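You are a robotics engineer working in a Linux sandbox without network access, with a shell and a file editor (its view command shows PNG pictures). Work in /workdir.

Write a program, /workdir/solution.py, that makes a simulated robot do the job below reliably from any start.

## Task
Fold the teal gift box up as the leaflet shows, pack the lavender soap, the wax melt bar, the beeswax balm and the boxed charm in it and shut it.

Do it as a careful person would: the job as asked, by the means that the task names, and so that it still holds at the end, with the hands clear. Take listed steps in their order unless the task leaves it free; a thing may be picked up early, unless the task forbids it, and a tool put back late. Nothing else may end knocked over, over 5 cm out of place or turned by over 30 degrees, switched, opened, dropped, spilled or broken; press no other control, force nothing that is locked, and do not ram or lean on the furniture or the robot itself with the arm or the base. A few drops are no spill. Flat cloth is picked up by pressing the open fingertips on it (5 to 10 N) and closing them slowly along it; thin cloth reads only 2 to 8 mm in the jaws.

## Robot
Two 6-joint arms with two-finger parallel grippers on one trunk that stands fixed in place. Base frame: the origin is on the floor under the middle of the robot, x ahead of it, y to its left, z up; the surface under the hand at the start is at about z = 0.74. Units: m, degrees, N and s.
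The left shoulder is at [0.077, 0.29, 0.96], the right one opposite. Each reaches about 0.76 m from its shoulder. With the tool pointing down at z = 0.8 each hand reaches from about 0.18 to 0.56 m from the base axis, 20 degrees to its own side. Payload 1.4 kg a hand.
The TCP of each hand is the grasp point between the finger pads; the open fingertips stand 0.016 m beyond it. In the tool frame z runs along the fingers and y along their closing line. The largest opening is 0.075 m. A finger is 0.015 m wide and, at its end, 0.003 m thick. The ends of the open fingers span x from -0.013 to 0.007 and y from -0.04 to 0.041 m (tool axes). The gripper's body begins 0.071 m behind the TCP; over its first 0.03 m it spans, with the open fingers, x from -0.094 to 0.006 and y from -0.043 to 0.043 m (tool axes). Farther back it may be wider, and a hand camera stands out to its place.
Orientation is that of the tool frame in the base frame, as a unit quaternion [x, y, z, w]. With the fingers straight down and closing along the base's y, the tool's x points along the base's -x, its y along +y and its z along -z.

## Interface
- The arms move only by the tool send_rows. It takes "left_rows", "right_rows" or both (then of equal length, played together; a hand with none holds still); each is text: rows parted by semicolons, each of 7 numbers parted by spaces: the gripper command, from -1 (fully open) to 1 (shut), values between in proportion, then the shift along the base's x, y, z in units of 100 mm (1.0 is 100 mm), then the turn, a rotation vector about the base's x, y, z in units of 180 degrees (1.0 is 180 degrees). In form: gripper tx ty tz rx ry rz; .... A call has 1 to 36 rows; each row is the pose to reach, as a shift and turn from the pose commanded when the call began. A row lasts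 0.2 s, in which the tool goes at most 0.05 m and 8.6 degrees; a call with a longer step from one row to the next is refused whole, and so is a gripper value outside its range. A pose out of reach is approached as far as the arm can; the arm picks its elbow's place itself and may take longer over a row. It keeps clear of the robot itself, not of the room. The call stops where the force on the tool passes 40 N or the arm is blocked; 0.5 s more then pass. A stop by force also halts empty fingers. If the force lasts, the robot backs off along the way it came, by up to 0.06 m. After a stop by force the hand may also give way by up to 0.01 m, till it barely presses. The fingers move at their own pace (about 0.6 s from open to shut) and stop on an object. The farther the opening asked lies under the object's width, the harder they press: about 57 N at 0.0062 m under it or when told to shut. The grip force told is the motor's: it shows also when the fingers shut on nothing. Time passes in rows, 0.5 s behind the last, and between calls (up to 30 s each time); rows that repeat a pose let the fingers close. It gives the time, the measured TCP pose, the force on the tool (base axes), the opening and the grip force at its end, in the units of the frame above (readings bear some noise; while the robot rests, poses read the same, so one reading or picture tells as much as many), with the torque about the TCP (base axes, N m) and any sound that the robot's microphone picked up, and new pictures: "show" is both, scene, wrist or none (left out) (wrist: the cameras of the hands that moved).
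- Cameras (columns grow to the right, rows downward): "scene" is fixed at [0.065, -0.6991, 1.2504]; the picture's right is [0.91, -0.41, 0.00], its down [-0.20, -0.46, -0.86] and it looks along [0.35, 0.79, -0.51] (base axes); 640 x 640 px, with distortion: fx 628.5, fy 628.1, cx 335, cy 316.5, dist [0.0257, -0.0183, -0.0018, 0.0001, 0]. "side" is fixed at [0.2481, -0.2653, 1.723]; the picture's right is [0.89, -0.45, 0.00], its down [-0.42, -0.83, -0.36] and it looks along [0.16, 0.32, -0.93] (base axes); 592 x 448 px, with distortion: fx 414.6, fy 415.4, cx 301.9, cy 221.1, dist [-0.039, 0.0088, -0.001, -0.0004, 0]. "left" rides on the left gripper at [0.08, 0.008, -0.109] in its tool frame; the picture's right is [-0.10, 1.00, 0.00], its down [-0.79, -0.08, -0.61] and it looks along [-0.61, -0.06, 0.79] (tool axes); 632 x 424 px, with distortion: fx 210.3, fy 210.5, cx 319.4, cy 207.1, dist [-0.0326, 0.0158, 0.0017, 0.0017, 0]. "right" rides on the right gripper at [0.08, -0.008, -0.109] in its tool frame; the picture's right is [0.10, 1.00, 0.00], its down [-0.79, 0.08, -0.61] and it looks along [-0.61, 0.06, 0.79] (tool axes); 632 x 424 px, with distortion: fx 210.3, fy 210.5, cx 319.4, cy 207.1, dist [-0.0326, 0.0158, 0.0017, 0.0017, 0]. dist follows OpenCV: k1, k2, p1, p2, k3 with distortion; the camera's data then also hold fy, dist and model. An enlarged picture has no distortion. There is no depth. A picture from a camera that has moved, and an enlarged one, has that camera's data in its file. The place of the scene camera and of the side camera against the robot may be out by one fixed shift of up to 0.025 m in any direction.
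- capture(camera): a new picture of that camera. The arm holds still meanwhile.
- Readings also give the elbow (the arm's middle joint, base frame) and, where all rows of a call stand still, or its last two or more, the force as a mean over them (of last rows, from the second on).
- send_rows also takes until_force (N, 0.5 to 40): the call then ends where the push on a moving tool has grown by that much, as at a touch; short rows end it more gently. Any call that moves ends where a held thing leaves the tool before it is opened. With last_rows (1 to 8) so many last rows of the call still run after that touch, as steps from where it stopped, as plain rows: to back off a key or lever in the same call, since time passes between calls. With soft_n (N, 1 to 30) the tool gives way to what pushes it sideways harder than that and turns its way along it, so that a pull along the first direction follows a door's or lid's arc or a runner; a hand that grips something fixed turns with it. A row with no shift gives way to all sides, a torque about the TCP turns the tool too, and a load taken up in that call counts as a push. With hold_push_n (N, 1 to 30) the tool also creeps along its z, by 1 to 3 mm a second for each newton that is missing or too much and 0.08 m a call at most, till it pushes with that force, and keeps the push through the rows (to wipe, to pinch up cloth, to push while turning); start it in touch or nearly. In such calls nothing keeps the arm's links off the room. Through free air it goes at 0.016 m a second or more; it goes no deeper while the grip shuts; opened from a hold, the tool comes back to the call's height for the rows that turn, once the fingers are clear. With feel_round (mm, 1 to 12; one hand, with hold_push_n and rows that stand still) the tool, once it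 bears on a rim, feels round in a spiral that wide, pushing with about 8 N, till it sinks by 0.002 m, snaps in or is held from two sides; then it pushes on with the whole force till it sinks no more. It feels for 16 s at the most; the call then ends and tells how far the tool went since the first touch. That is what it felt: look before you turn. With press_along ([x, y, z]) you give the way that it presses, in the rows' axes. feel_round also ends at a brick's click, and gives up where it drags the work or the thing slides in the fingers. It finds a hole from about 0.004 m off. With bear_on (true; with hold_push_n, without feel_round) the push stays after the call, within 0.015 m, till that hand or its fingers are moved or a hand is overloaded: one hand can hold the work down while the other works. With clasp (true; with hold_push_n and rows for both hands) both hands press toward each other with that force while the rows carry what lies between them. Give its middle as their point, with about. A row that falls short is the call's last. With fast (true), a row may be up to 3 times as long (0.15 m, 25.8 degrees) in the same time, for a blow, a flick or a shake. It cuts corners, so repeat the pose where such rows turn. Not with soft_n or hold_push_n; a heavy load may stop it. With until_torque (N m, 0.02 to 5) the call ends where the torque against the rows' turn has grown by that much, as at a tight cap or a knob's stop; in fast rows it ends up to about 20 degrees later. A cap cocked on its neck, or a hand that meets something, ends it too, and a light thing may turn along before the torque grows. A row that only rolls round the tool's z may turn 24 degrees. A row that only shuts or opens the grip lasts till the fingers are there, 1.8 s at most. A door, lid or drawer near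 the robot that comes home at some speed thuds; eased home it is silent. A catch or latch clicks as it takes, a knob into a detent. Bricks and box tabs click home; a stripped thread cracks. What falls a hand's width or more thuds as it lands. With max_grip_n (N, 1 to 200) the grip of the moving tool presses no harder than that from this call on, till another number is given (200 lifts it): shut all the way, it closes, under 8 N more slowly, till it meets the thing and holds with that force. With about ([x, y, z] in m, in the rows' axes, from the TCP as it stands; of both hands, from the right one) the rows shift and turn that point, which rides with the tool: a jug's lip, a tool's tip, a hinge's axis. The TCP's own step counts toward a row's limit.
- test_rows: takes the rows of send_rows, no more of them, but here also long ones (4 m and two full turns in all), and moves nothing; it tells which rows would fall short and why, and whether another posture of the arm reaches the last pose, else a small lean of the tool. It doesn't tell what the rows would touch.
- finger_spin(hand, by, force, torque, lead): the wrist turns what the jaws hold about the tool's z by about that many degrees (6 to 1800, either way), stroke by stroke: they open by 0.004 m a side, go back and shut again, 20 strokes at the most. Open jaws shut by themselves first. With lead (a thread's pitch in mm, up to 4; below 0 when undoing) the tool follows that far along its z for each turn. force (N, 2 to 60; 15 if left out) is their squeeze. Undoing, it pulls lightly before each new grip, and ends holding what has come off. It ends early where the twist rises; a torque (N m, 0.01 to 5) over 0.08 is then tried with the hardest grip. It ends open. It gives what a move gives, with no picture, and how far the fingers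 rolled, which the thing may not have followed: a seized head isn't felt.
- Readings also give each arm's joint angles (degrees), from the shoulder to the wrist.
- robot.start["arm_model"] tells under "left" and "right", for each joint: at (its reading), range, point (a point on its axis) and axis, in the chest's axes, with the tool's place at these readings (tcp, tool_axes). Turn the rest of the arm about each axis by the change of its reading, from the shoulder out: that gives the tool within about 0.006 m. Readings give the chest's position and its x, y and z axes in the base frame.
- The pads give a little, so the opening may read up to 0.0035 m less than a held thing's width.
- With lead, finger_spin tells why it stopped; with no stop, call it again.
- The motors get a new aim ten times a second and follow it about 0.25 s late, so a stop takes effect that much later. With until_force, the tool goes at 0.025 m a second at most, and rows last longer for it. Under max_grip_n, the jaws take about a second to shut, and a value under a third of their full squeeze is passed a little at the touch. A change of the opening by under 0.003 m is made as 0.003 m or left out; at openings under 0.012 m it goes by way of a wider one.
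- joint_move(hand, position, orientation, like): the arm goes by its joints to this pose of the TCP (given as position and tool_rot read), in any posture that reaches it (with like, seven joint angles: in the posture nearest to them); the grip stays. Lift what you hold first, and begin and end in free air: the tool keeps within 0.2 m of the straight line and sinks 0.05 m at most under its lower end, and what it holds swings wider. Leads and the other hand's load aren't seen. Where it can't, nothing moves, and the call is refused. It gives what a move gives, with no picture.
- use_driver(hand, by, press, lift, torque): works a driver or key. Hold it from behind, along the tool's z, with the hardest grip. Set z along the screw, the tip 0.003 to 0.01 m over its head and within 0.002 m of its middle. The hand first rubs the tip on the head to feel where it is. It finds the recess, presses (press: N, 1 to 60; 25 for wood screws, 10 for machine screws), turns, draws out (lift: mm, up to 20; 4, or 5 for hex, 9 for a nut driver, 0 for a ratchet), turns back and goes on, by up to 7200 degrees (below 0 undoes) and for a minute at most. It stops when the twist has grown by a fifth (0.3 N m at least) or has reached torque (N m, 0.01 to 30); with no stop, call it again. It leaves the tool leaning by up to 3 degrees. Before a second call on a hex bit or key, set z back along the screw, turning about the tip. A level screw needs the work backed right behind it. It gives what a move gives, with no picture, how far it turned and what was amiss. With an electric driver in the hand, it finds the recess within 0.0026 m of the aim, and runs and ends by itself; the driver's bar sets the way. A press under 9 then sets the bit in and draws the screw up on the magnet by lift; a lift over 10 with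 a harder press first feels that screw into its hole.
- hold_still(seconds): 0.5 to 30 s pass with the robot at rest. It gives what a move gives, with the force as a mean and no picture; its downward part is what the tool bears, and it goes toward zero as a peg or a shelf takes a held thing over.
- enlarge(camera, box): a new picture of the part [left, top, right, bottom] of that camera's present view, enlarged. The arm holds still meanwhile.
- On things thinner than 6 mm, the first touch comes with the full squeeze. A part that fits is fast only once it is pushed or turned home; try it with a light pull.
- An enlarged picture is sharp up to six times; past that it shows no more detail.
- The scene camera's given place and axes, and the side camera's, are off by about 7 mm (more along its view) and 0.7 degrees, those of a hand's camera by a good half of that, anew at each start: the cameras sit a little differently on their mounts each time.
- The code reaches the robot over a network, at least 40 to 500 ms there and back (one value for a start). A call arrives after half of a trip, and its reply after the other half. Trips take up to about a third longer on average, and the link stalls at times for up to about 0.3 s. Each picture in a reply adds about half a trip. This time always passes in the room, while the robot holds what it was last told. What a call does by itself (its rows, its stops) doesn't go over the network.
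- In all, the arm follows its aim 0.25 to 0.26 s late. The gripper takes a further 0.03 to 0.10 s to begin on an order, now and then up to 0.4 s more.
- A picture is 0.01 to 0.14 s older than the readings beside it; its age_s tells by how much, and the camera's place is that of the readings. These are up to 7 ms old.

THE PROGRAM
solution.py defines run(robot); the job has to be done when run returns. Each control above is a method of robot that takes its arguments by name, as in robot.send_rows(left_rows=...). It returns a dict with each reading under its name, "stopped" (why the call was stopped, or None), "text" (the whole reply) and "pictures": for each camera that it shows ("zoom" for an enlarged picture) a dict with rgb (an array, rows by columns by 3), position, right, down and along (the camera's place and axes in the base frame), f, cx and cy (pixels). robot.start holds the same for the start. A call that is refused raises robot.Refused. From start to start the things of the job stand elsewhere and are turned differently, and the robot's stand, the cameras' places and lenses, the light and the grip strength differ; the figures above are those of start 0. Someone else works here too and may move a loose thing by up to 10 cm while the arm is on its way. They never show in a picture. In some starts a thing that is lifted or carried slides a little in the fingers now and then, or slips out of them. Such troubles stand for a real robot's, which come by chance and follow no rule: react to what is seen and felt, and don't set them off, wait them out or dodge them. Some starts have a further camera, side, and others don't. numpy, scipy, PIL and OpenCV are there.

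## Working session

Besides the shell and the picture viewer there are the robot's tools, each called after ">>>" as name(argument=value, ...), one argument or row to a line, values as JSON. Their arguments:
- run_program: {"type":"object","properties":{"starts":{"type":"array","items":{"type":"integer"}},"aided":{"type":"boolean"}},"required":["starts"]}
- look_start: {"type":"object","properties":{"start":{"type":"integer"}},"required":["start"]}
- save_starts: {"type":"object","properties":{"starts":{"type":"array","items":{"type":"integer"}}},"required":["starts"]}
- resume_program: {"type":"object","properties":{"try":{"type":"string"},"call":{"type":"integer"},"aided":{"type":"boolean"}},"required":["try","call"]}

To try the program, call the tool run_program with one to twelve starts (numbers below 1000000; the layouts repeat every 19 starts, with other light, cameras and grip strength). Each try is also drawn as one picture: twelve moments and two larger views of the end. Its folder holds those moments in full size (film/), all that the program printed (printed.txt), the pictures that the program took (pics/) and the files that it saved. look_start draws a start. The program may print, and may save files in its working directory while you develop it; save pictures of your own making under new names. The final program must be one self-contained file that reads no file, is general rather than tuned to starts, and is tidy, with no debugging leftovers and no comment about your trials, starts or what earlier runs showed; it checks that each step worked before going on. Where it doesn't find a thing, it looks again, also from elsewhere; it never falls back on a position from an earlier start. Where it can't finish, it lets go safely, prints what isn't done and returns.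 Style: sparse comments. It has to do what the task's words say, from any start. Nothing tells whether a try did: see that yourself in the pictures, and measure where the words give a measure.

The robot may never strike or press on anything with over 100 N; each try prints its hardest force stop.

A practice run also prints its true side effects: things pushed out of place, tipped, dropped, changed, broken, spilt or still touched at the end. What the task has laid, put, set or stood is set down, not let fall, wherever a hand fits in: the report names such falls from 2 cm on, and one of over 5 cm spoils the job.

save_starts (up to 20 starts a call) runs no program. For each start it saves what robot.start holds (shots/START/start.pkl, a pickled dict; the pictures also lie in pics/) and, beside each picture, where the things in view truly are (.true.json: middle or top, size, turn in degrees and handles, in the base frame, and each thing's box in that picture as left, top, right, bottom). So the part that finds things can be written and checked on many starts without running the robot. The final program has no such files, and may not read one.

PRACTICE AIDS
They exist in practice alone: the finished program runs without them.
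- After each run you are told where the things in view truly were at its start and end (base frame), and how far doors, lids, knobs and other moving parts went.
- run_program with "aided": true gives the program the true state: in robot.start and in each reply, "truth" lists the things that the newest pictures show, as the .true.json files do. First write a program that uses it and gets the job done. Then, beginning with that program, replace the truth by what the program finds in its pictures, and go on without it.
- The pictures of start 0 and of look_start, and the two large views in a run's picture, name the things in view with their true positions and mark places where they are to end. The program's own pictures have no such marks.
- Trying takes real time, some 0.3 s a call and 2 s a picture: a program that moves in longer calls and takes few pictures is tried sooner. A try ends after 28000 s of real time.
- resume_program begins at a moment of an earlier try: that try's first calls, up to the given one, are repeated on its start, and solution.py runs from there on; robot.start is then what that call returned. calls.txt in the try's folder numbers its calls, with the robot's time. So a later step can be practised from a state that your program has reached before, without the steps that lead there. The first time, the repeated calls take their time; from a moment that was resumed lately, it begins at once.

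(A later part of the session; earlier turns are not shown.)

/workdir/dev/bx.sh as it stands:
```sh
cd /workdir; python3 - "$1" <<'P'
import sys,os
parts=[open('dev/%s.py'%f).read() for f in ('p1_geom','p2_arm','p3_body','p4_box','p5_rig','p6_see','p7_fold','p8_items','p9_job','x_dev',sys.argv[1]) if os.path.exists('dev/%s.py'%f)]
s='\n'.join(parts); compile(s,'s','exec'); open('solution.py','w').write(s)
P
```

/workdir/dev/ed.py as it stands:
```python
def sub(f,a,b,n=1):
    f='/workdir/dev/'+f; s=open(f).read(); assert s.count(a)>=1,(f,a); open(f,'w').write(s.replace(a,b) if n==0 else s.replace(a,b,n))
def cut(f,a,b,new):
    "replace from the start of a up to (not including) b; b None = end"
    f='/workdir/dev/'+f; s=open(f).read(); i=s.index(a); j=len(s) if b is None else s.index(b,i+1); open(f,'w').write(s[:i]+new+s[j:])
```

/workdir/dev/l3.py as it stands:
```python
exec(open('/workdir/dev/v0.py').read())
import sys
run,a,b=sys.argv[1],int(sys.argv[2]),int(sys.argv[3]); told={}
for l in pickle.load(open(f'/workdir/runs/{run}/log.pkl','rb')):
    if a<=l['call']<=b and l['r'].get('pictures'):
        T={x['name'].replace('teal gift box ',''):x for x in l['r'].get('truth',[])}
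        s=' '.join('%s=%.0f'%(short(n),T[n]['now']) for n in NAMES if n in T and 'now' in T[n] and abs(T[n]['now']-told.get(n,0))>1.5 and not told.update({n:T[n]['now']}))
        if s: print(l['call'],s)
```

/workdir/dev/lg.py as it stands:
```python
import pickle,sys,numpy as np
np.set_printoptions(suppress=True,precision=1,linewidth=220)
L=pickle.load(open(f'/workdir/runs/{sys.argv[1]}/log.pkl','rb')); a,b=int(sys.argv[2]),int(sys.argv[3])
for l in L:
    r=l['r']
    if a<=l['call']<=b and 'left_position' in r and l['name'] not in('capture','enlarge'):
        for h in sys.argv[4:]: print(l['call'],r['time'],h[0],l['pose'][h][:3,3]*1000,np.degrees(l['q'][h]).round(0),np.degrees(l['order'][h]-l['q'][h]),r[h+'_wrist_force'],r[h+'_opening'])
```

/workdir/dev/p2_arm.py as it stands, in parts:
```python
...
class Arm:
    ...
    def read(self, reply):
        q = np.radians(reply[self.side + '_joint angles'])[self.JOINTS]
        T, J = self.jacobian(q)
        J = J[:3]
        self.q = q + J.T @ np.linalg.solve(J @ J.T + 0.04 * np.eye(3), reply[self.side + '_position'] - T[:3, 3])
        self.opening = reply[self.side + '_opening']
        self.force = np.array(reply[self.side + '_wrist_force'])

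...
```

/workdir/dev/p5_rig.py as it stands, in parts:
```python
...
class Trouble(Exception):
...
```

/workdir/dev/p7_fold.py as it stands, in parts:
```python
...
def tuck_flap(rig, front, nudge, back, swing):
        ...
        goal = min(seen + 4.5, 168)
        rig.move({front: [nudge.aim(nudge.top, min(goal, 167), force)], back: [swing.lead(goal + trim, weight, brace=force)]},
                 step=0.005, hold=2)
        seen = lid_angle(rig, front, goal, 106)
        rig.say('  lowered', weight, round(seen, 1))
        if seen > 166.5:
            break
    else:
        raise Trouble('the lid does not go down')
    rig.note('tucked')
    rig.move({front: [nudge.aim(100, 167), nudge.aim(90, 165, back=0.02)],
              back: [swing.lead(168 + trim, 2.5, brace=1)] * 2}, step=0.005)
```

>>> resume_program(
  try="082_start63",
  call=388,
  aided=true,
)

```text
start 63: the program ran to its end; ended at 883 s after 48 calls; force stops 0; side effects: none; picture: runs/083_start63/film.png
truly, at the start (base frame, m): teal gift box middle [0.386, -0.015, 0.741], turned -100.0 degrees; lavender soap middle [0.34, 0.211, 0.749], turned -44.0 degrees; teal gift box inside top [0.388, -0.015, 0.743], turned -100.0 degrees; wax melt bar middle [0.445, 0.23, 0.748], turned -3.0 degrees; beeswax balm middle [0.358, -0.214, 0.749], turned -13.0 degrees; boxed charm middle [0.567, -0.224, 0.748], turned -34.0 degrees; teal gift box right side middle [0.367, -0.127, 0.741], turned to 0.0 degrees (shut 90.0, open 0.0); teal gift box right front ear middle [0.267, -0.11, 0.741], turned to -0.0 degrees (shut 90.0, open 0.0); teal gift box right back ear middle [0.464, -0.144, 0.741], turned to 0.0 degrees (shut 90.0, open 0.0); teal gift box left front ear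 middle [0.305, 0.115, 0.741], turned to -0.0 degrees (shut 90.0, open 0.0); teal gift box front wall middle [0.288, 0.002, 0.741], turned to -0.0 degrees (shut 90.0, open 0.0); teal gift box back wall middle [0.484, -0.032, 0.741], turned to -0.0 degrees (shut 90.0, open 0.0); teal gift box wall top middle [0.263, 0.006, 0.741], turned to -0.0 degrees (shut 90.0, open 0.0); teal gift box left side middle [0.406, 0.098, 0.741], turned to 0.0 degrees (shut 90.0, open 0.0); teal gift box right lid wing middle [0.562, -0.151, 0.741], turned to 0.0 degrees (shut 90.0, open 0.0); teal gift box inner wall middle [0.238, 0.011, 0.741], turned to -0.0 degrees (shut 90.0, open 0.0)
truly, at the end (base frame, m): teal gift box middle [0.386, 0.02, 0.742], turned -179.0 degrees; lavender soap middle [0.322, 0.363, 0.749], turned 0.0 degrees; teal gift box inside top [0.386, 0.018, 0.743], turned -179.0 degrees; wax melt bar middle [0.474, 0.314, 0.748], turned 1.0 degrees; beeswax balm middle [0.525, -0.418, 0.749], turned -14.0 degrees; boxed charm middle [0.322, -0.413, 0.748], turned 1.0 degrees; teal gift box wall top middle [0.385, 0.094, 0.787], turned to 78.4 degrees (shut 90.0, open 0.0); teal gift box inner wall middle [0.385, 0.09, 0.766], turned to 100.5 degrees (shut 90.0, open 0.0); teal gift box front wall middle [0.385, 0.097, 0.764], turned to 89.5 degrees (shut 90.0, open 0.0); teal gift box right back ear middle [0.32, -0.056, 0.764], turned to 85.0 degrees (shut 90.0, open 0.0); teal gift box left front ear middle [0.448, 0.094, 0.764], turned to 89.6 degrees (shut 90.0, open 0.0); teal gift box right front ear middle [0.322, 0.093, 0.764], turned to 89.6 degrees (shut 90.0, open 0.0); teal gift box back wall middle [0.387, -0.079, 0.741], turned to -0.0 degrees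 (shut 90.0, open 0.0); teal gift box left back ear middle [0.452, -0.053, 0.764], turned to 88.7 degrees (shut 90.0, open 0.0); teal gift box right side middle [0.294, 0.019, 0.764], turned to 90.2 degrees (shut 90.0, open 0.0); teal gift box left side middle [0.477, 0.021, 0.764], turned to 90.2 degrees (shut 90.0, open 0.0)
truly, parts that move: teal gift box right side turns from 90 (shut) to 0 (open) degrees: 0 at the start, 0 to 160 on the way, 90.2 at the end; teal gift box right front ear turns from 90 (shut) to 0 (open) degrees: -0 at the start, -76.3 to 140.4 on the way, 89.6 at the end; teal gift box right back ear turns from 90 (shut) to 0 (open) degrees: 0 at the start, -76.2 to 150.5 on the way, 85 at the end; teal gift box left front ear turns from 90 (shut) to 0 (open) degrees: -0 at the start, -75.9 to 143.5 on the way, 89.6 at the end; teal gift box front wall turns from 90 (shut) to 0 (open) degrees: -0 at the start, -0 to 90.6 on the way, 89.5 at the end; teal gift box back wall turns from 90 (shut) to 0 (open) degrees: -0 at the start, -0.8 to 2.6 on the way, -0 at the end; teal gift box wall top turns from 90 (shut) to 0 (open) degrees: -0 at the start, -0 to 96.9 on the way, 78.4 at the end; teal gift box left side turns from 90 (shut) to 0 (open) degrees: 0 at the start, 0 to 159.9 on the way, 90.2 at the end
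```

>>> resume_program(
  try="082_start61",
  call=532,
  aided=true,
)

```text
start 61: the program ran to its end; ended at 1423 s after 56 calls; force stops 0; side effects: none; picture: runs/084_start61/film.png
truly, at the start (base frame, m): teal gift box middle [0.482, 0.142, 0.741], turned -80.0 degrees; lavender soap middle [0.374, 0.319, 0.749], turned -54.0 degrees; teal gift box inside top [0.483, 0.142, 0.743], turned -80.0 degrees; wax melt bar middle [0.449, 0.444, 0.748], turned 8.0 degrees; beeswax balm middle [0.573, -0.12, 0.749], turned -119.0 degrees; boxed charm middle [0.439, -0.072, 0.748], turned 48.0 degrees; teal gift box left front ear middle [0.362, 0.236, 0.741], turned to -0.0 degrees (shut 90.0, open 0.0); teal gift box left side middle [0.462, 0.254, 0.741], turned to 0.0 degrees (shut 90.0, open 0.0); teal gift box front wall middle [0.384, 0.124, 0.741], turned to -0.0 degrees (shut 90.0, open 0.0); teal gift box wall top middle [0.358, 0.12, 0.741], turned to -0.0 degrees (shut 90.0, open 0.0); teal gift box inner wall middle [0.333, 0.116, 0.741], turned to 0.0 degrees (shut 90.0, open 0.0); teal gift box left back ear middle [0.559, 0.271, 0.741], turned to 0.0 degrees (shut 90.0, open 0.0); teal gift box back wall middle [0.579, 0.159, 0.741], turned to -0.0 degrees (shut 90.0, open 0.0); teal gift box right front ear middle [0.401, 0.012, 0.741], turned to -0.0 degrees (shut 90.0, open 0.0); teal gift box right side middle [0.501, 0.029, 0.741], turned to 0.0 degrees (shut 90.0, open 0.0); teal gift box left lid wing middle [0.657, 0.278, 0.741], turned to 0.0 degrees (shut 90.0, open 0.0)
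truly, at the end (base frame, m): teal gift box middle [0.385, 0.021, 0.741], turned -180.0 degrees; teal gift box wall top middle [0.385, 0.095, 0.787], turned to 81.9 degrees (shut 90.0, open 0.0); teal gift box front wall middle [0.385, 0.098, 0.764], turned to 89.5 degrees (shut 90.0, open 0.0); teal gift box inner wall middle [0.385, 0.091, 0.765], turned to 97.7 degrees (shut 90.0, open 0.0); teal gift box lid flap middle [0.385, 0.087, 0.769], turned to 86.3 degrees (shut 90.0, open 0.0); teal gift box right back ear middle [0.319, -0.052, 0.764], turned to 89.4 degrees (shut 90.0, open 0.0); teal gift box back wall middle [0.385, -0.056, 0.764], turned to 87.2 degrees (shut 90.0, open 0.0); teal gift box lid middle [0.385, 0.014, 0.787], turned to 92.6 degrees (shut 90.0, open 0.0); teal gift box right lid wing middle [0.301, 0.017, 0.77], turned to 101.3 degrees (shut 90.0, open 0.0); teal gift box right side middle [0.294, 0.021, 0.764], turned to 90.1 degrees (shut 90.0, open 0.0); teal gift box left side middle [0.476, 0.022, 0.764], turned to 90.1 degrees (shut 90.0, open 0.0)
truly, parts that move: teal gift box left front ear turns from 90 (shut) to 0 (open) degrees: -0 at the start, -74.1 to 140 on the way, 89.6 at the end; teal gift box left side turns from 90 (shut) to 0 (open) degrees: 0 at the start, 0 to 159.3 on the way, 90.1 at the end; teal gift box front wall turns from 90 (shut) to 0 (open) degrees: -0 at the start, -0.1 to 90.6 on the way, 89.5 at the end; teal gift box wall top turns from 90 (shut) to 0 (open) degrees: -0 at the start, -0 to 97.4 on the way, 81.9 at the end; teal gift box inner wall turns from 90 (shut) to 0 (open) degrees: 0 at the start, 0 to 109.9 on the way, 97.7 at the end; teal gift box left back ear turns from 90 (shut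) to 0 (open) degrees: 0 at the start, -74 to 152.6 on the way, 89.4 at the end; teal gift box back wall turns from 90 (shut) to 0 (open) degrees: -0 at the start, -1.2 to 90.6 on the way, 87.2 at the end; teal gift box right front ear turns from 90 (shut) to 0 (open) degrees: -0 at the start, -72.5 to 139.7 on the way, 89.6 at the end
```

```bash
cd /workdir; grep -v " look " runs/083_start63/out.txt | cut -c1-130 | tail -12; cat runs/084_start61/out.txt | cut -c1-100 | sed -n 2,10p
```

```text
388 haul left left side 0.8
393   grip 0.0024
403   grip 0.0024
front left 1.0 (0, 1, 8) pin 0.71 22 [30. -0.] [ 0.11  0.49 -0.87]
425 plunge 5 [-38.18  -0.4   22.34]
! 427 stopped in row 3 (left hand): the held thing left the tool; the commanded pose is now the  
429 squeezed 0.009
! 430  ['heard: click, click']
430   leaned 0.012 [array([-5. , 10.8,  9.5]), array([-1.8, -5.8, 20.3])]
checkpoint fold_front call 435 t 882.2
436 end [0.386, 0.02, 0.742] -179.0 0 fwl=89 wtp=78 iwl=100 lse=90 lfer=89 lber=88 rse=90 rfer=89 rber=85
540 shut left 1.0 ('front wall', 108, 0, 1, 8) ('back wall', 180, 0, -1, 8)
548  look l 156/186 [-3  1  0] ld=71/69 lfp=40/59 rber=89/96
553   nudged 4.5 -3.4853695622251992
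555  look l 166/175 [-6  1  0] ld=77/79 lfp=106/106
555   lowered 3 163.3
557  look l 143/152 [-6  1  0] ld=80/82 lfp=106/108
557   lowered 3.5 166.4
559  look l 164/173 [-6  1  0] ld=80/82 lfp=106/108
559   lowered 5 166.3
```

>>> resume_program(
  try="081_start43",
  call=699,
  aided=true,
)

```text
start 43: the program ran to its end; ended at 1672 s after 52 calls; force stops 0; side effects: none; picture: runs/085_start43/film.png
truly, at the start (base frame, m): teal gift box middle [0.455, 0.135, 0.741], turned 160.0 degrees; lavender soap middle [0.278, 0.155, 0.749], turned 156.0 degrees; teal gift box inside top [0.454, 0.134, 0.743], turned 160.0 degrees; wax melt bar middle [0.326, 0.434, 0.748], turned -28.0 degrees; beeswax balm middle [0.262, -0.348, 0.749], turned -55.0 degrees; boxed charm middle [0.308, -0.193, 0.748], turned 180.0 degrees; teal gift box right side middle [0.347, 0.174, 0.741], turned to 0.0 degrees (shut 90.0, open 0.0); teal gift box right front ear middle [0.382, 0.27, 0.741], turned to -0.0 degrees (shut 90.0, open 0.0); teal gift box right back ear middle [0.314, 0.081, 0.741], turned to 0.0 degrees (shut 90.0, open 0.0); teal gift box front wall middle [0.489, 0.229, 0.741], turned to -0.0 degrees (shut 90.0, open 0.0); teal gift box wall top middle [0.497, 0.253, 0.741], turned to -0.0 degrees (shut 90.0, open 0.0); teal gift box right lid wing middle [0.29, -0.014, 0.741], turned to 0.0 degrees (shut 90.0, open 0.0); teal gift box inner wall middle [0.506, 0.277, 0.741], turned to 0.0 degrees (shut 90.0, open 0.0); teal gift box lid flap middle [0.358, -0.131, 0.741], turned to 0.0 degrees (shut 90.0, open 0.0); teal gift box back wall middle [0.421, 0.042, 0.741], turned to -0.0 degrees (shut 90.0, open 0.0); teal gift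 box lid middle [0.389, -0.046, 0.741], turned to 0.0 degrees (shut 90.0, open 0.0)
truly, at the end (base frame, m): teal gift box middle [0.386, 0.022, 0.741], turned -178.0 degrees; teal gift box wall top middle [0.384, 0.096, 0.787], turned to 80.4 degrees (shut 90.0, open 0.0); teal gift box right front ear middle [0.321, 0.093, 0.764], turned to 89.6 degrees (shut 90.0, open 0.0); teal gift box front wall middle [0.384, 0.099, 0.764], turned to 89.4 degrees (shut 90.0, open 0.0); teal gift box inner wall middle [0.384, 0.092, 0.766], turned to 98.6 degrees (shut 90.0, open 0.0); teal gift box lid flap middle [0.384, 0.087, 0.769], turned to 86.9 degrees (shut 90.0, open 0.0); teal gift box right back ear middle [0.323, -0.053, 0.764], turned to 89.4 degrees (shut 90.0, open 0.0); teal gift box back wall middle [0.389, -0.055, 0.764], turned to 87.2 degrees (shut 90.0, open 0.0); teal gift box lid middle [0.386, 0.015, 0.787], turned to 92.6 degrees (shut 90.0, open 0.0); teal gift box right lid wing middle [0.303, 0.015, 0.77], turned to 101.1 degrees (shut 90.0, open 0.0); teal gift box right side middle [0.295, 0.019, 0.764], turned to 90.1 degrees (shut 90.0, open 0.0); teal gift box left side middle [0.478, 0.025, 0.764], turned to 90.1 degrees (shut 90.0, open 0.0)
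truly, parts that move: teal gift box right side turns from 90 (shut) to 0 (open) degrees: 0 at the start, 0 to 159.3 on the way, 90.1 at the end; teal gift box right front ear turns from 90 (shut) to 0 (open) degrees: -0 at the start, -71.9 to 142.3 on the way, 89.6 at the end; teal gift box right back ear turns from 90 (shut) to 0 (open) degrees: 0 at the start, -74.3 to 155.8 on the way, 89.4 at the end; teal gift box front wall turns from 90 (shut) to 0 (open) degrees: -0 at the start, -0 to 90.6 on the way, 89.4 at the end; teal gift box wall top turns from 90 (shut) to 0 (open) degrees: -0 at the start, -0 to 97.4 on the way, 80.4 at the end; teal gift box right lid wing turns from 90 (shut) to 0 (open) degrees: 0 at the start, 0 to 172 on the way, 101.1 at the end; teal gift box inner wall turns from 90 (shut) to 0 (open) degrees: 0 at the start, -0.1 to 106.8 on the way, 98.6 at the end; teal gift box lid flap turns from 90 (shut) to 0 (open) degrees: 0 at the start, 0 to 113 on the way, 86.9 at the end
```

```bash
cd /workdir; cat runs/084_start61/out.txt | cut -c1-100 | sed -n 11,15p; cat runs/085_start43/out.txt | cut -c1-100 | sed -n 3,12p; python3 dev/l3.py 084_start61 555 565;  python3 dev/lg.py 084_start61 553 562 left right | cut -c1-130
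```

```text
561  look l 143/152 [-6  1  0] ld=80/82 lfp=106/108
561   lowered 6.5 166.5
562 tucked [0.385, 0.021, 0.741] -180.0 0 fwl=89 wtp=81 iwl=97 bwl=86 ld=81 lfp=107 lfer=89 lber=89 
580  look l 406/424 [ 0 -1  0] bwl=88/87 ld=91/93 lfp=87/86
580  look l 407/415 [ 0 -1  0] bwl=92/87 ld=86/93 lfp=87/86
715  look l 191/194 [1 8 0] ld=73/72 lfp=57/59
720   nudged 4.5 -1.292619329936684
722  look l 168/178 [-1  7 -1] ld=78/79 lfp=106/107
722   lowered 3 163.8
724  look l 161/170 [-1  8 -1] ld=81/82 lfp=106/107
724   lowered 3.5 166.6
725 tucked [0.386, 0.02, 0.741] -178.0 0 fwl=89 wtp=80 iwl=98 bwl=86 ld=82 lfp=107 lfer=89 lber=90 r
743  look l 400/415 [2 8 0] bwl=85/87 ld=93/93 lfp=87/87
743  look l 411/414 [2 9 0] bwl=87/87 ld=91/93 lfp=87/87
743  look r 466/481 [3 9 0] bwl=89/87 ld=89/93 lfp=87/87
555 fwl=89 wtp=81 iwl=98 bwl=86 ld=79 lfp=106 lfer=90 lber=89 rfer=90 rber=92
557 ld=82 rber=89
553 1297.8 l [384.   89.7 822.6] [ 20.  27. 114.  18.  63.  26.] [ 1.2  0.9 -1.1 -2.3 -2.   1.6] [-2.7, 4.9, 1.2] 0.0
553 1297.8 r [384.4 -29.3 811.3] [ 31.  31. 110.  15.  72.  36.] [ 0.7  0.5 -0.5 -2.2 -1.9  0.9] [-0.7, -3.9, 1.3] 0.0749
554 1299.9 l [383.9  89.6 813. ] [ 20.  29. 115.  15.  63.  27.] [ 0.6  1.1  0.3 -2.4 -2.5  0.4] [0.5, 3.1, 1.3] 0.0
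554 1299.9 r [383.6 -28.9 805.6] [ 31.  32. 110.  14.  72.  37.] [ 1.2  1.9  0.  -2.6 -1.2  1.4] [-3.0, -4.3, 5.2] 0.0749
556 1302.7 l [384.1  90.3 805.6] [ 20.  30. 115.  14.  62.  27.] [ 0.6  0.7  0.5 -2.6 -3.4  0.5] [0.3, 3.1, 0.7] 0.0
556 1302.7 r [383.1 -28.5 801.8] [ 31.  32. 110.  14.  72.  37.] [ 1.2  2.   0.7 -2.8 -0.9  1.2] [-0.3, -3.5, 5.8] 0.0749
558 1305.3 l [383.8  90.5 805. ] [ 20.  30. 115.  14.  62.  27.] [ 0.5  0.5  0.4 -2.6 -3.6  0.5] [-0.5, 4.3, -0.2] 0.0
558 1305.3 r [383.1 -28.4 801.3] [ 31.  32. 110.  14.  72.  37.] [ 1.2  2.3  0.9 -2.4 -0.6  1. ] [0.3, -5.4, 6.8] 0.0749
560 1307.9 l [383.7  90.7 804.9] [ 19.  30. 115.  14.  62.  27.] [ 0.6  0.4  0.4 -2.6 -3.6  0.6] [-0.3, 2.5, -1.4] 0.0
560 1307.9 r [382.9 -28.1 801. ] [ 31.  32. 110.  14.  72.  37.] [ 1.3  2.7  1.1 -2.  -0.3  0.9] [1.5, -4.6, 8.4] 0.0749
```

```bash
cd /workdir; cat > /tmp/e.py <<'P'
exec(open('/workdir/dev/ed.py').read())
sub('p7_fold.py',"""            break
    else:
        raise Trouble('the lid does not go down')""","""            break
    if seen < 165:
        raise Trouble('the lid does not go down')""")
P
python3 /tmp/e.py; sh dev/bx.sh e16; mkdir -p dev/bak6; cp dev/p*.py dev/x_dev.py dev/bak6/
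```

```text
(no output)
```

>>> run_program(
  starts=[60,66,67,68,69,70,71,72,73,74,75],
  aided=true,
)

```text
start 60: the program ran to its end; ended at 1294 s after 635 calls; force stops 0; side effects: none; picture: runs/086_start60/film.png
truly, at the start (base frame, m): teal gift box middle [0.512, 0.178, 0.741], turned 81.0 degrees; lavender soap middle [0.413, 0.386, 0.749], turned 7.0 degrees; teal gift box inside top [0.51, 0.178, 0.743], turned 81.0 degrees; wax melt bar middle [0.531, 0.382, 0.748], turned -126.0 degrees; beeswax balm middle [0.708, 0.029, 0.749], turned 81.0 degrees; boxed charm middle [0.396, -0.087, 0.748], turned -54.0 degrees; teal gift box right lid wing middle [0.334, 0.31, 0.741], turned to 0.0 degrees (shut 90.0, open 0.0); teal gift box lid middle [0.321, 0.207, 0.741], turned to -0.0 degrees (shut 90.0, open 0.0); teal gift box right back ear middle [0.432, 0.306, 0.741], turned to 0.0 degrees (shut 90.0, open 0.0); teal gift box lid flap middle [0.233, 0.22, 0.741], turned to -0.0 degrees (shut 90.0, open 0.0); teal gift box back wall middle [0.414, 0.193, 0.741], turned to -0.0 degrees (shut 90.0, open 0.0); teal gift box left lid wing middle [0.303, 0.105, 0.741], turned to 0.0 degrees (shut 90.0, open 0.0); teal gift box right side middle [0.529, 0.291, 0.741], turned to 0.0 degrees (shut 90.0, open 0.0); teal gift box left back ear middle [0.398, 0.08, 0.741], turned to 0.0 degrees (shut 90.0, open 0.0); teal gift box left side middle [0.495, 0.065, 0.741], turned to 0.0 degrees (shut 90.0, open 0.0); teal gift box right front ear middle [0.63, 0.276, 0.741], turned to -0.0 degrees (shut 90.0, open 0.0)
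truly, at the end (base frame, m): teal gift box middle [0.385, 0.023, 0.741], turned 179.0 degrees; teal gift box inside top [0.385, 0.021, 0.743], turned 179.0 degrees; boxed charm middle [0.343, 0.053, 0.751], turned -1.0 degrees; teal gift box wall top middle [0.386, 0.096, 0.787], turned to 79.9 degrees (shut 90.0, open 0.0); teal gift box front wall middle [0.386, 0.1, 0.764], turned to 89.5 degrees (shut 90.0, open 0.0); teal gift box inner wall middle [0.386, 0.093, 0.766], turned to 99.0 degrees (shut 90.0, open 0.0); teal gift box lid flap middle [0.386, 0.088, 0.768], turned to 86.6 degrees (shut 90.0, open 0.0); teal gift box left front ear middle [0.449, 0.096, 0.764], turned to 89.6 degrees (shut 90.0, open 0.0); teal gift box back wall middle [0.384, -0.055, 0.764], turned to 87.3 degrees (shut 90.0, open 0.0); teal gift box lid middle [0.385, 0.016, 0.786], turned to 93.0 degrees (shut 90.0, open 0.0); teal gift box right side middle [0.294, 0.024, 0.764], turned to 91.7 degrees (shut 90.0, open 0.0); teal gift box right lid wing middle [0.301, 0.02, 0.769], turned to 100.4 degrees (shut 90.0, open 0.0); teal gift box left side middle [0.477, 0.022, 0.764], turned to 90.2 degrees (shut 90.0, open 0.0)
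truly, parts that move: teal gift box right lid wing turns from 90 (shut) to 0 (open) degrees: 0 at the start, 0 to 172 on the way, 100.4 at the end; teal gift box lid turns from 90 (shut) to 0 (open) degrees: -0 at the start, -0.7 to 93 on the way, 93 at the end; teal gift box right back ear turns from 90 (shut) to 0 (open) degrees: 0 at the start, -74.4 to 170.6 on the way, 89.8 at the end; teal gift box lid flap turns from 90 (shut) to 0 (open) degrees: -0 at the start, -0 to 106 on the way, 86.6 at the end; teal gift box back wall turns from 90 (shut) to 0 (open) degrees: -0 at the start, -1.1 to 90.6 on the way, 87.3 at the end; teal gift box left lid wing turns from 90 (shut) to 0 (open) degrees: 0 at the start, 0 to 172 on the way, 100 at the end; teal gift box right side turns from 90 (shut) to 0 (open) degrees: 0 at the start, 0 to 159.4 on the way, 91.7 at the end; teal gift box left back ear turns from 90 (shut) to 0 (open) degrees: 0 at the start, -74.9 to 152.7 on the way, 89.4 at the end

start 66: the program ran to its end; ended at 1501 s after 618 calls; force stops 0; side effects: none; picture: runs/086_start66/film.png
truly, at the start (base frame, m): teal gift box middle [0.475, 0.052, 0.741], turned 114.0 degrees; lavender soap middle [0.36, 0.277, 0.749], turned -22.0 degrees; teal gift box inside top [0.473, 0.052, 0.743], turned 114.0 degrees; wax melt bar middle [0.355, 0.432, 0.748], turned -111.0 degrees; beeswax balm middle [0.566, -0.187, 0.749], turned -43.0 degrees; boxed charm middle [0.474, -0.262, 0.748], turned 74.0 degrees; teal gift box right back ear middle [0.338, 0.116, 0.741], turned to 0.0 degrees (shut 90.0, open 0.0); teal gift box right side middle [0.428, 0.156, 0.741], turned to 0.0 degrees (shut 90.0, open 0.0); teal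 gift box right lid wing middle [0.253, 0.067, 0.741], turned to 0.0 degrees (shut 90.0, open 0.0); teal gift box right front ear middle [0.521, 0.198, 0.741], turned to -0.0 degrees (shut 90.0, open 0.0); teal gift box back wall middle [0.384, 0.012, 0.741], turned to -0.0 degrees (shut 90.0, open 0.0); teal gift box lid middle [0.299, -0.027, 0.741], turned to -0.0 degrees (shut 90.0, open 0.0); teal gift box front wall middle [0.566, 0.093, 0.741], turned to -0.0 degrees (shut 90.0, open 0.0); teal gift box wall top middle [0.589, 0.103, 0.741], turned to -0.0 degrees (shut 90.0, open 0.0); teal gift box inner wall middle [0.612, 0.114, 0.741], turned to 0.0 degrees (shut 90.0, open 0.0); teal gift box lid flap middle [0.217, -0.063, 0.741], turned to -0.0 degrees (shut 90.0, open 0.0)
truly, at the end (base frame, m): teal gift box middle [0.389, 0.017, 0.741], turned -180.0 degrees; teal gift box inside top [0.389, 0.016, 0.743], turned -180.0 degrees; beeswax balm middle [0.424, -0.009, 0.752], turned -44.0 degrees; boxed charm middle [0.345, 0.046, 0.751], turned 0.0 degrees; teal gift box wall top middle [0.389, 0.091, 0.787], turned to 80.0 degrees (shut 90.0, open 0.0); teal gift box right front ear middle [0.326, 0.091, 0.764], turned to 89.6 degrees (shut 90.0, open 0.0); teal gift box front wall middle [0.389, 0.094, 0.764], turned to 89.4 degrees (shut 90.0, open 0.0); teal gift box inner wall middle [0.389, 0.087, 0.766], turned to 99.0 degrees (shut 90.0, open 0.0); teal gift box lid flap middle [0.389, 0.083, 0.768], turned to 86.8 degrees (shut 90.0, open 0.0); teal gift box left front ear middle [0.452, 0.091, 0.764], turned to 89.6 degrees (shut 90.0, open 0.0); teal gift box right back ear middle [0.323, -0.056, 0.764], turned to 89.3 degrees (shut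 90.0, open 0.0); teal gift box back wall middle [0.389, -0.06, 0.764], turned to 87.2 degrees (shut 90.0, open 0.0); teal gift box left back ear middle [0.455, -0.056, 0.764], turned to 89.4 degrees (shut 90.0, open 0.0); teal gift box lid middle [0.389, 0.01, 0.786], turned to 92.8 degrees (shut 90.0, open 0.0); teal gift box right side middle [0.297, 0.017, 0.764], turned to 89.2 degrees (shut 90.0, open 0.0); teal gift box right lid wing middle [0.305, 0.013, 0.77], turned to 100.2 degrees (shut 90.0, open 0.0)
truly, parts that move: teal gift box right back ear turns from 90 (shut) to 0 (open) degrees: 0 at the start, -75.1 to 143.8 on the way, 89.3 at the end; teal gift box right side turns from 90 (shut) to 0 (open) degrees: 0 at the start, 0 to 159.6 on the way, 89.2 at the end; teal gift box right lid wing turns from 90 (shut) to 0 (open) degrees: 0 at the start, 0 to 172 on the way, 100.2 at the end; teal gift box right front ear turns from 90 (shut) to 0 (open) degrees: -0 at the start, -75.1 to 141.5 on the way, 89.6 at the end; teal gift box back wall turns from 90 (shut) to 0 (open) degrees: -0 at the start, -1 to 90.5 on the way, 87.2 at the end; teal gift box lid turns from 90 (shut) to 0 (open) degrees: -0 at the start, -2.2 to 92.8 on the way, 92.8 at the end; teal gift box front wall turns from 90 (shut) to 0 (open) degrees: -0 at the start, -0 to 90.6 on the way, 89.4 at the end; teal gift box wall top turns from 90 (shut) to 0 (open) degrees: -0 at the start, -0 to 96.8 on the way, 80 at the end

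start 67: the program ran to its end; ended at 1313 s after 636 calls; force stops 0; side effects: none; picture: runs/086_start67/film.png
truly, at the start (base frame, m): teal gift box middle [0.395, -0.013, 0.741], turned -127.0 degrees; lavender soap middle [0.383, 0.273, 0.749], turned -148.0 degrees; teal gift box inside top [0.397, -0.014, 0.743], turned -127.0 degrees; wax melt bar middle [0.566, 0.121, 0.748], turned 25.0 degrees; beeswax balm middle [0.548, -0.384, 0.749], turned 138.0 degrees; boxed charm middle [0.321, -0.274, 0.748], turned -143.0 degrees; teal gift box front wall middle [0.315, 0.046, 0.741], turned to -0.0 degrees (shut 90.0, open 0.0); teal gift box wall top middle [0.295, 0.062, 0.741], turned to -0.0 degrees (shut 90.0, open 0.0); teal gift box inner wall middle [0.274, 0.077, 0.741], turned to 0.0 degrees (shut 90.0, open 0.0); teal gift box left front ear middle [0.381, 0.139, 0.741], turned to -0.0 degrees (shut 90.0, open 0.0); teal gift box right front ear middle [0.246, -0.044, 0.741], turned to -0.0 degrees (shut 90.0, open 0.0); teal gift box left side middle [0.463, 0.079, 0.741], turned to 0.0 degrees (shut 90.0, open 0.0); teal gift box right side middle [0.327, -0.105, 0.741], turned to 0.0 degrees (shut 90.0, open 0.0); teal gift box back wall middle [0.475, -0.072, 0.741], turned to -0.0 degrees (shut 90.0, open 0.0); teal gift box right back ear middle [0.407, -0.163, 0.741], turned to 0.0 degrees (shut 90.0, open 0.0); teal gift box left back ear middle [0.542, 0.02, 0.741], turned to 0.0 degrees (shut 90.0, open 0.0)
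truly, at the end (base frame, m): teal gift box middle [0.381, 0.022, 0.741], turned 179.0 degrees; teal gift box inside top [0.381, 0.021, 0.743], turned 179.0 degrees; teal gift box wall top middle [0.382, 0.096, 0.787], turned to 80.3 degrees (shut 90.0, open 0.0); teal gift box front wall middle [0.382, 0.099, 0.764], turned to 89.4 degrees (shut 90.0, open 0.0); teal gift box inner wall middle [0.382, 0.092, 0.766], turned to 98.7 degrees (shut 90.0, open 0.0); teal gift box lid flap middle [0.382, 0.088, 0.768], turned to 86.7 degrees (shut 90.0, open 0.0); teal gift box back wall middle [0.38, -0.055, 0.764], turned to 87.2 degrees (shut 90.0, open 0.0); teal gift box right back ear middle [0.315, -0.05, 0.763], turned to 89.5 degrees (shut 90.0, open 0.0); teal gift box lid middle [0.381, 0.015, 0.786], turned to 92.8 degrees (shut 90.0, open 0.0); teal gift box left back ear middle [0.446, -0.052, 0.764], turned to 89.4 degrees (shut 90.0, open 0.0); teal gift box right side middle [0.29, 0.023, 0.764], turned to 91.7 degrees (shut 90.0, open 0.0); teal gift box right lid wing middle [0.297, 0.019, 0.77], turned to 99.8 degrees (shut 90.0, open 0.0); teal gift box left lid wing middle [0.465, 0.017, 0.77], turned to 99.9 degrees (shut 90.0, open 0.0); teal gift box left side middle [0.473, 0.021, 0.764], turned to 90.2 degrees (shut 90.0, open 0.0)
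truly, parts that move: teal gift box front wall turns from 90 (shut) to 0 (open) degrees: -0 at the start, -0 to 90.6 on the way, 89.4 at the end; teal gift box wall top turns from 90 (shut) to 0 (open) degrees: -0 at the start, -0 to 97.2 on the way, 80.3 at the end; teal gift box inner wall turns from 90 (shut) to 0 (open) degrees: 0 at the start, 0 to 106.2 on the way, 98.7 at the end; teal gift box left front ear turns from 90 (shut) to 0 (open) degrees: -0 at the start, -76 to 140.1 on the way, 89.6 at the end; teal gift box right front ear turns from 90 (shut) to 0 (open) degrees: -0 at the start, -75.1 to 142.7 on the way, 89.6 at the end; teal gift box left side turns from 90 (shut) to 0 (open) degrees: 0 at the start, 0 to 159.9 on the way, 90.2 at the end; teal gift box right side turns from 90 (shut) to 0 (open) degrees: 0 at the start, 0 to 159.6 on the way, 91.7 at the end; teal gift box back wall turns from 90 (shut) to 0 (open) degrees: -0 at the start, -1.1 to 90.6 on the way, 87.2 at the end

start 68: the program ran to its end; ended at 1208 s after 611 calls; force stops 0; side effects: none; picture: runs/086_start68/film.png
truly, at the start (base frame, m): teal gift box middle [0.321, -0.014, 0.741], turned -98.0 degrees; lavender soap middle [0.537, 0.291, 0.749], turned 97.0 degrees; teal gift box inside top [0.323, -0.014, 0.743], turned -98.0 degrees; wax melt bar middle [0.45, 0.259, 0.748], turned 10.0 degrees; beeswax balm middle [0.235, -0.243, 0.749], turned 24.0 degrees; boxed charm middle [0.4, -0.397, 0.748], turned -47.0 degrees; teal gift box left side middle [0.337, 0.099, 0.741], turned to 0.0 degrees (shut 90.0, open 0.0); teal gift box left front ear middle [0.236, 0.113, 0.741], turned to -0.0 degrees (shut 90.0, open 0.0);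 teal gift box left back ear middle [0.435, 0.085, 0.741], turned to 0.0 degrees (shut 90.0, open 0.0); teal gift box right side middle [0.305, -0.127, 0.741], turned to 0.0 degrees (shut 90.0, open 0.0); teal gift box front wall middle [0.223, 0.0, 0.741], turned to -0.0 degrees (shut 90.0, open 0.0); teal gift box wall top middle [0.197, 0.004, 0.741], turned to -0.0 degrees (shut 90.0, open 0.0); teal gift box right front ear middle [0.204, -0.113, 0.741], turned to -0.0 degrees (shut 90.0, open 0.0); teal gift box back wall middle [0.419, -0.028, 0.741], turned to -0.0 degrees (shut 90.0, open 0.0); teal gift box right back ear middle [0.403, -0.141, 0.741], turned to 0.0 degrees (shut 90.0, open 0.0); teal gift box inner wall middle [0.172, 0.007, 0.741], turned to -0.0 degrees (shut 90.0, open 0.0)
truly, at the end (base frame, m): teal gift box middle [0.381, 0.02, 0.741], turned -180.0 degrees; teal gift box inside top [0.381, 0.018, 0.743], turned -180.0 degrees; teal gift box wall top middle [0.381, 0.093, 0.787], turned to 79.8 degrees (shut 90.0, open 0.0); teal gift box front wall middle [0.381, 0.096, 0.764], turned to 89.5 degrees (shut 90.0, open 0.0); teal gift box inner wall middle [0.381, 0.089, 0.766], turned to 99.2 degrees (shut 90.0, open 0.0); teal gift box lid flap middle [0.381, 0.085, 0.769], turned to 86.9 degrees (shut 90.0, open 0.0); teal gift box back wall middle [0.381, -0.058, 0.764], turned to 87.2 degrees (shut 90.0, open 0.0); teal gift box right back ear middle [0.315, -0.054, 0.763], turned to 89.4 degrees (shut 90.0, open 0.0); teal gift box lid middle [0.381, 0.012, 0.787], turned to 92.6 degrees (shut 90.0, open 0.0); teal gift box right side middle [0.29, 0.019, 0.764], turned to 91.0 degrees (shut 90.0, open 0.0); teal gift box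 right lid wing middle [0.297, 0.015, 0.77], turned to 98.8 degrees (shut 90.0, open 0.0); teal gift box left lid wing middle [0.465, 0.016, 0.77], turned to 99.8 degrees (shut 90.0, open 0.0); teal gift box left side middle [0.472, 0.02, 0.764], turned to 90.2 degrees (shut 90.0, open 0.0)
truly, parts that move: teal gift box left side turns from 90 (shut) to 0 (open) degrees: 0 at the start, 0 to 159.7 on the way, 90.2 at the end; teal gift box left front ear turns from 90 (shut) to 0 (open) degrees: -0 at the start, -75.5 to 139.2 on the way, 89.6 at the end; teal gift box left back ear turns from 90 (shut) to 0 (open) degrees: 0 at the start, -75.4 to 155.4 on the way, 89.4 at the end; teal gift box right side turns from 90 (shut) to 0 (open) degrees: 0 at the start, 0 to 159.4 on the way, 91 at the end; teal gift box front wall turns from 90 (shut) to 0 (open) degrees: -0 at the start, -0 to 90.6 on the way, 89.5 at the end; teal gift box wall top turns from 90 (shut) to 0 (open) degrees: -0 at the start, -0 to 97.6 on the way, 79.8 at the end; teal gift box right front ear turns from 90 (shut) to 0 (open) degrees: -0 at the start, -74.4 to 139.7 on the way, 89.6 at the end; teal gift box back wall turns from 90 (shut) to 0 (open) degrees: -0 at the start, -0.8 to 90.6 on the way, 87.2 at the end

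start 69: the program ran to its end; ended at 1387 s after 619 calls; force stops 0; side effects: none; picture: runs/086_start69/film.png
truly, at the start (base frame, m): teal gift box middle [0.451, 0.06, 0.741], turned 68.0 degrees; lavender soap middle [0.318, 0.307, 0.749], turned 5.0 degrees; teal gift box inside top [0.449, 0.061, 0.743], turned 68.0 degrees; wax melt bar middle [0.65, 0.221, 0.748], turned 50.0 degrees; beeswax balm middle [0.53, -0.179, 0.749], turned 113.0 degrees; boxed charm middle [0.385, -0.249, 0.748], turned -9.0 degrees; teal gift box back wall middle [0.359, 0.097, 0.741], turned to -0.0 degrees (shut 90.0, open 0.0); teal gift box right back ear middle [0.402, 0.203, 0.741], turned to 0.0 degrees (shut 90.0, open 0.0); teal gift box right lid wing middle [0.307, 0.23, 0.741], turned to 0.0 degrees (shut 90.0, open 0.0); teal gift box lid middle [0.271, 0.132, 0.741], turned to -0.0 degrees (shut 90.0, open 0.0); teal gift box right side middle [0.493, 0.166, 0.741], turned to 0.0 degrees (shut 90.0, open 0.0); teal gift box left back ear middle [0.317, -0.009, 0.741], turned to 0.0 degrees (shut 90.0, open 0.0); teal gift box left lid wing middle [0.23, 0.037, 0.741], turned to 0.0 degrees (shut 90.0, open 0.0); teal gift box lid flap middle [0.188, 0.166, 0.741], turned to -0.0 degrees (shut 90.0, open 0.0); teal gift box left side middle [0.408, -0.046, 0.741], turned to 0.0 degrees (shut 90.0, open 0.0); teal gift box front wall middle [0.543, 0.023, 0.741], turned to -0.0 degrees (shut 90.0, open 0.0)
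truly, at the end (base frame, m): teal gift box middle [0.385, 0.026, 0.741], turned 180.0 degrees; teal gift box inside top [0.385, 0.024, 0.743], turned 180.0 degrees; beeswax balm middle [0.421, 0.0, 0.752], turned 112.0 degrees; boxed charm middle [0.345, 0.055, 0.751], turned 0.0 degrees; teal gift box wall top middle [0.385, 0.1, 0.787], turned to 80.3 degrees (shut 90.0, open 0.0); teal gift box right front ear middle [0.322, 0.1, 0.764], turned to 89.6 degrees (shut 90.0, open 0.0); teal gift box front wall middle [0.385, 0.103, 0.764], turned to 89.4 degrees (shut 90.0, open 0.0); teal gift box inner wall middle [0.385, 0.096, 0.766], turned to 98.6 degrees (shut 90.0, open 0.0); teal gift box lid flap middle [0.385, 0.091, 0.768], turned to 86.7 degrees (shut 90.0, open 0.0); teal gift box left front ear middle [0.448, 0.099, 0.764], turned to 89.6 degrees (shut 90.0, open 0.0); teal gift box right back ear middle [0.318, -0.047, 0.764], turned to 89.4 degrees (shut 90.0, open 0.0); teal gift box back wall middle [0.384, -0.052, 0.764], turned to 87.3 degrees (shut 90.0, open 0.0); teal gift box lid middle [0.385, 0.019, 0.786], turned to 92.9 degrees (shut 90.0, open 0.0); teal gift box right side middle [0.293, 0.026, 0.764], turned to 90.2 degrees (shut 90.0, open 0.0); teal gift box right lid wing middle [0.301, 0.022, 0.769], turned to 100.6 degrees (shut 90.0, open 0.0); teal gift box left back ear middle [0.45, -0.048, 0.764], turned to 89.4 degrees (shut 90.0, open 0.0)
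truly, parts that move: teal gift box back wall turns from 90 (shut) to 0 (open) degrees: -0 at the start, -0.8 to 90.6 on the way, 87.3 at the end; teal gift box right back ear turns from 90 (shut) to 0 (open) degrees: 0 at the start, -74.5 to 150.8 on the way, 89.4 at the end; teal gift box right lid wing turns from 90 (shut) to 0 (open) degrees: 0 at the start, 0 to 172 on the way, 100.6 at the end; teal gift box lid turns from 90 (shut) to 0 (open) degrees: -0 at the start, -0.4 to 92.9 on the way, 92.9 at the end; teal gift box right side turns from 90 (shut) to 0 (open) degrees: 0 at the start, 0 to 159.4 on the way, 90.2 at the end; teal gift box left back ear turns from 90 (shut) to 0 (open) degrees: 0 at the start, -75.6 to 151.3 on the way, 89.4 at the end; teal gift box left lid wing turns from 90 (shut) to 0 (open) degrees: 0 at the start, 0 to 172 on the way, 101.1 at the end; teal gift box lid flap turns from 90 (shut) to 0 (open) degrees: -0 at the start, -0 to 108.1 on the way, 86.7 at the end

start 70: the program ran to its end; ended at 2465 s after 1130 calls; force stops 1, the hardest at 40 N; side effects: wax melt bar was let fall 4 cm into its place; picture: runs/086_start70/film.png
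truly, at the start (base frame, m): teal gift box middle [0.313, -0.028, 0.741], turned -66.0 degrees; lavender soap middle [0.403, 0.256, 0.749], turned -150.0 degrees; teal gift box inside top [0.315, -0.027, 0.743], turned -66.0 degrees; wax melt bar middle [0.209, 0.185, 0.748], turned -75.0 degrees; beeswax balm middle [0.231, -0.285, 0.749], turned 94.0 degrees; boxed charm middle [0.389, -0.203, 0.748], turned 86.0 degrees; teal gift box right side middle [0.36, -0.132, 0.741], turned to 0.0 degrees (shut 90.0, open 0.0); teal gift box right front ear middle [0.268, -0.174, 0.741], turned to -0.0 degrees (shut 90.0, open 0.0); teal gift box right back ear middle [0.45, -0.091, 0.741], turned to 0.0 degrees (shut 90.0, open 0.0); teal gift box left back ear middle [0.356, 0.117, 0.741], turned to 0.0 degrees (shut 90.0, open 0.0); teal gift box front wall middle [0.223, -0.069, 0.741], turned to -0.0 degrees (shut 90.0, open 0.0); teal gift box left side middle [0.266, 0.076, 0.741], turned to 0.0 degrees (shut 90.0, open 0.0); teal gift box wall top middle [0.199, -0.08, 0.741], turned to -0.0 degrees (shut 90.0, open 0.0); teal gift box back wall middle [0.403, 0.013, 0.741], turned to -0.0 degrees (shut 90.0, open 0.0); teal gift box inner wall middle [0.176, -0.09, 0.741], turned to 0.0 degrees (shut 90.0, open 0.0); teal gift box left lid wing middle [0.448, 0.148, 0.741], turned to 0.0 degrees (shut 90.0, open 0.0)
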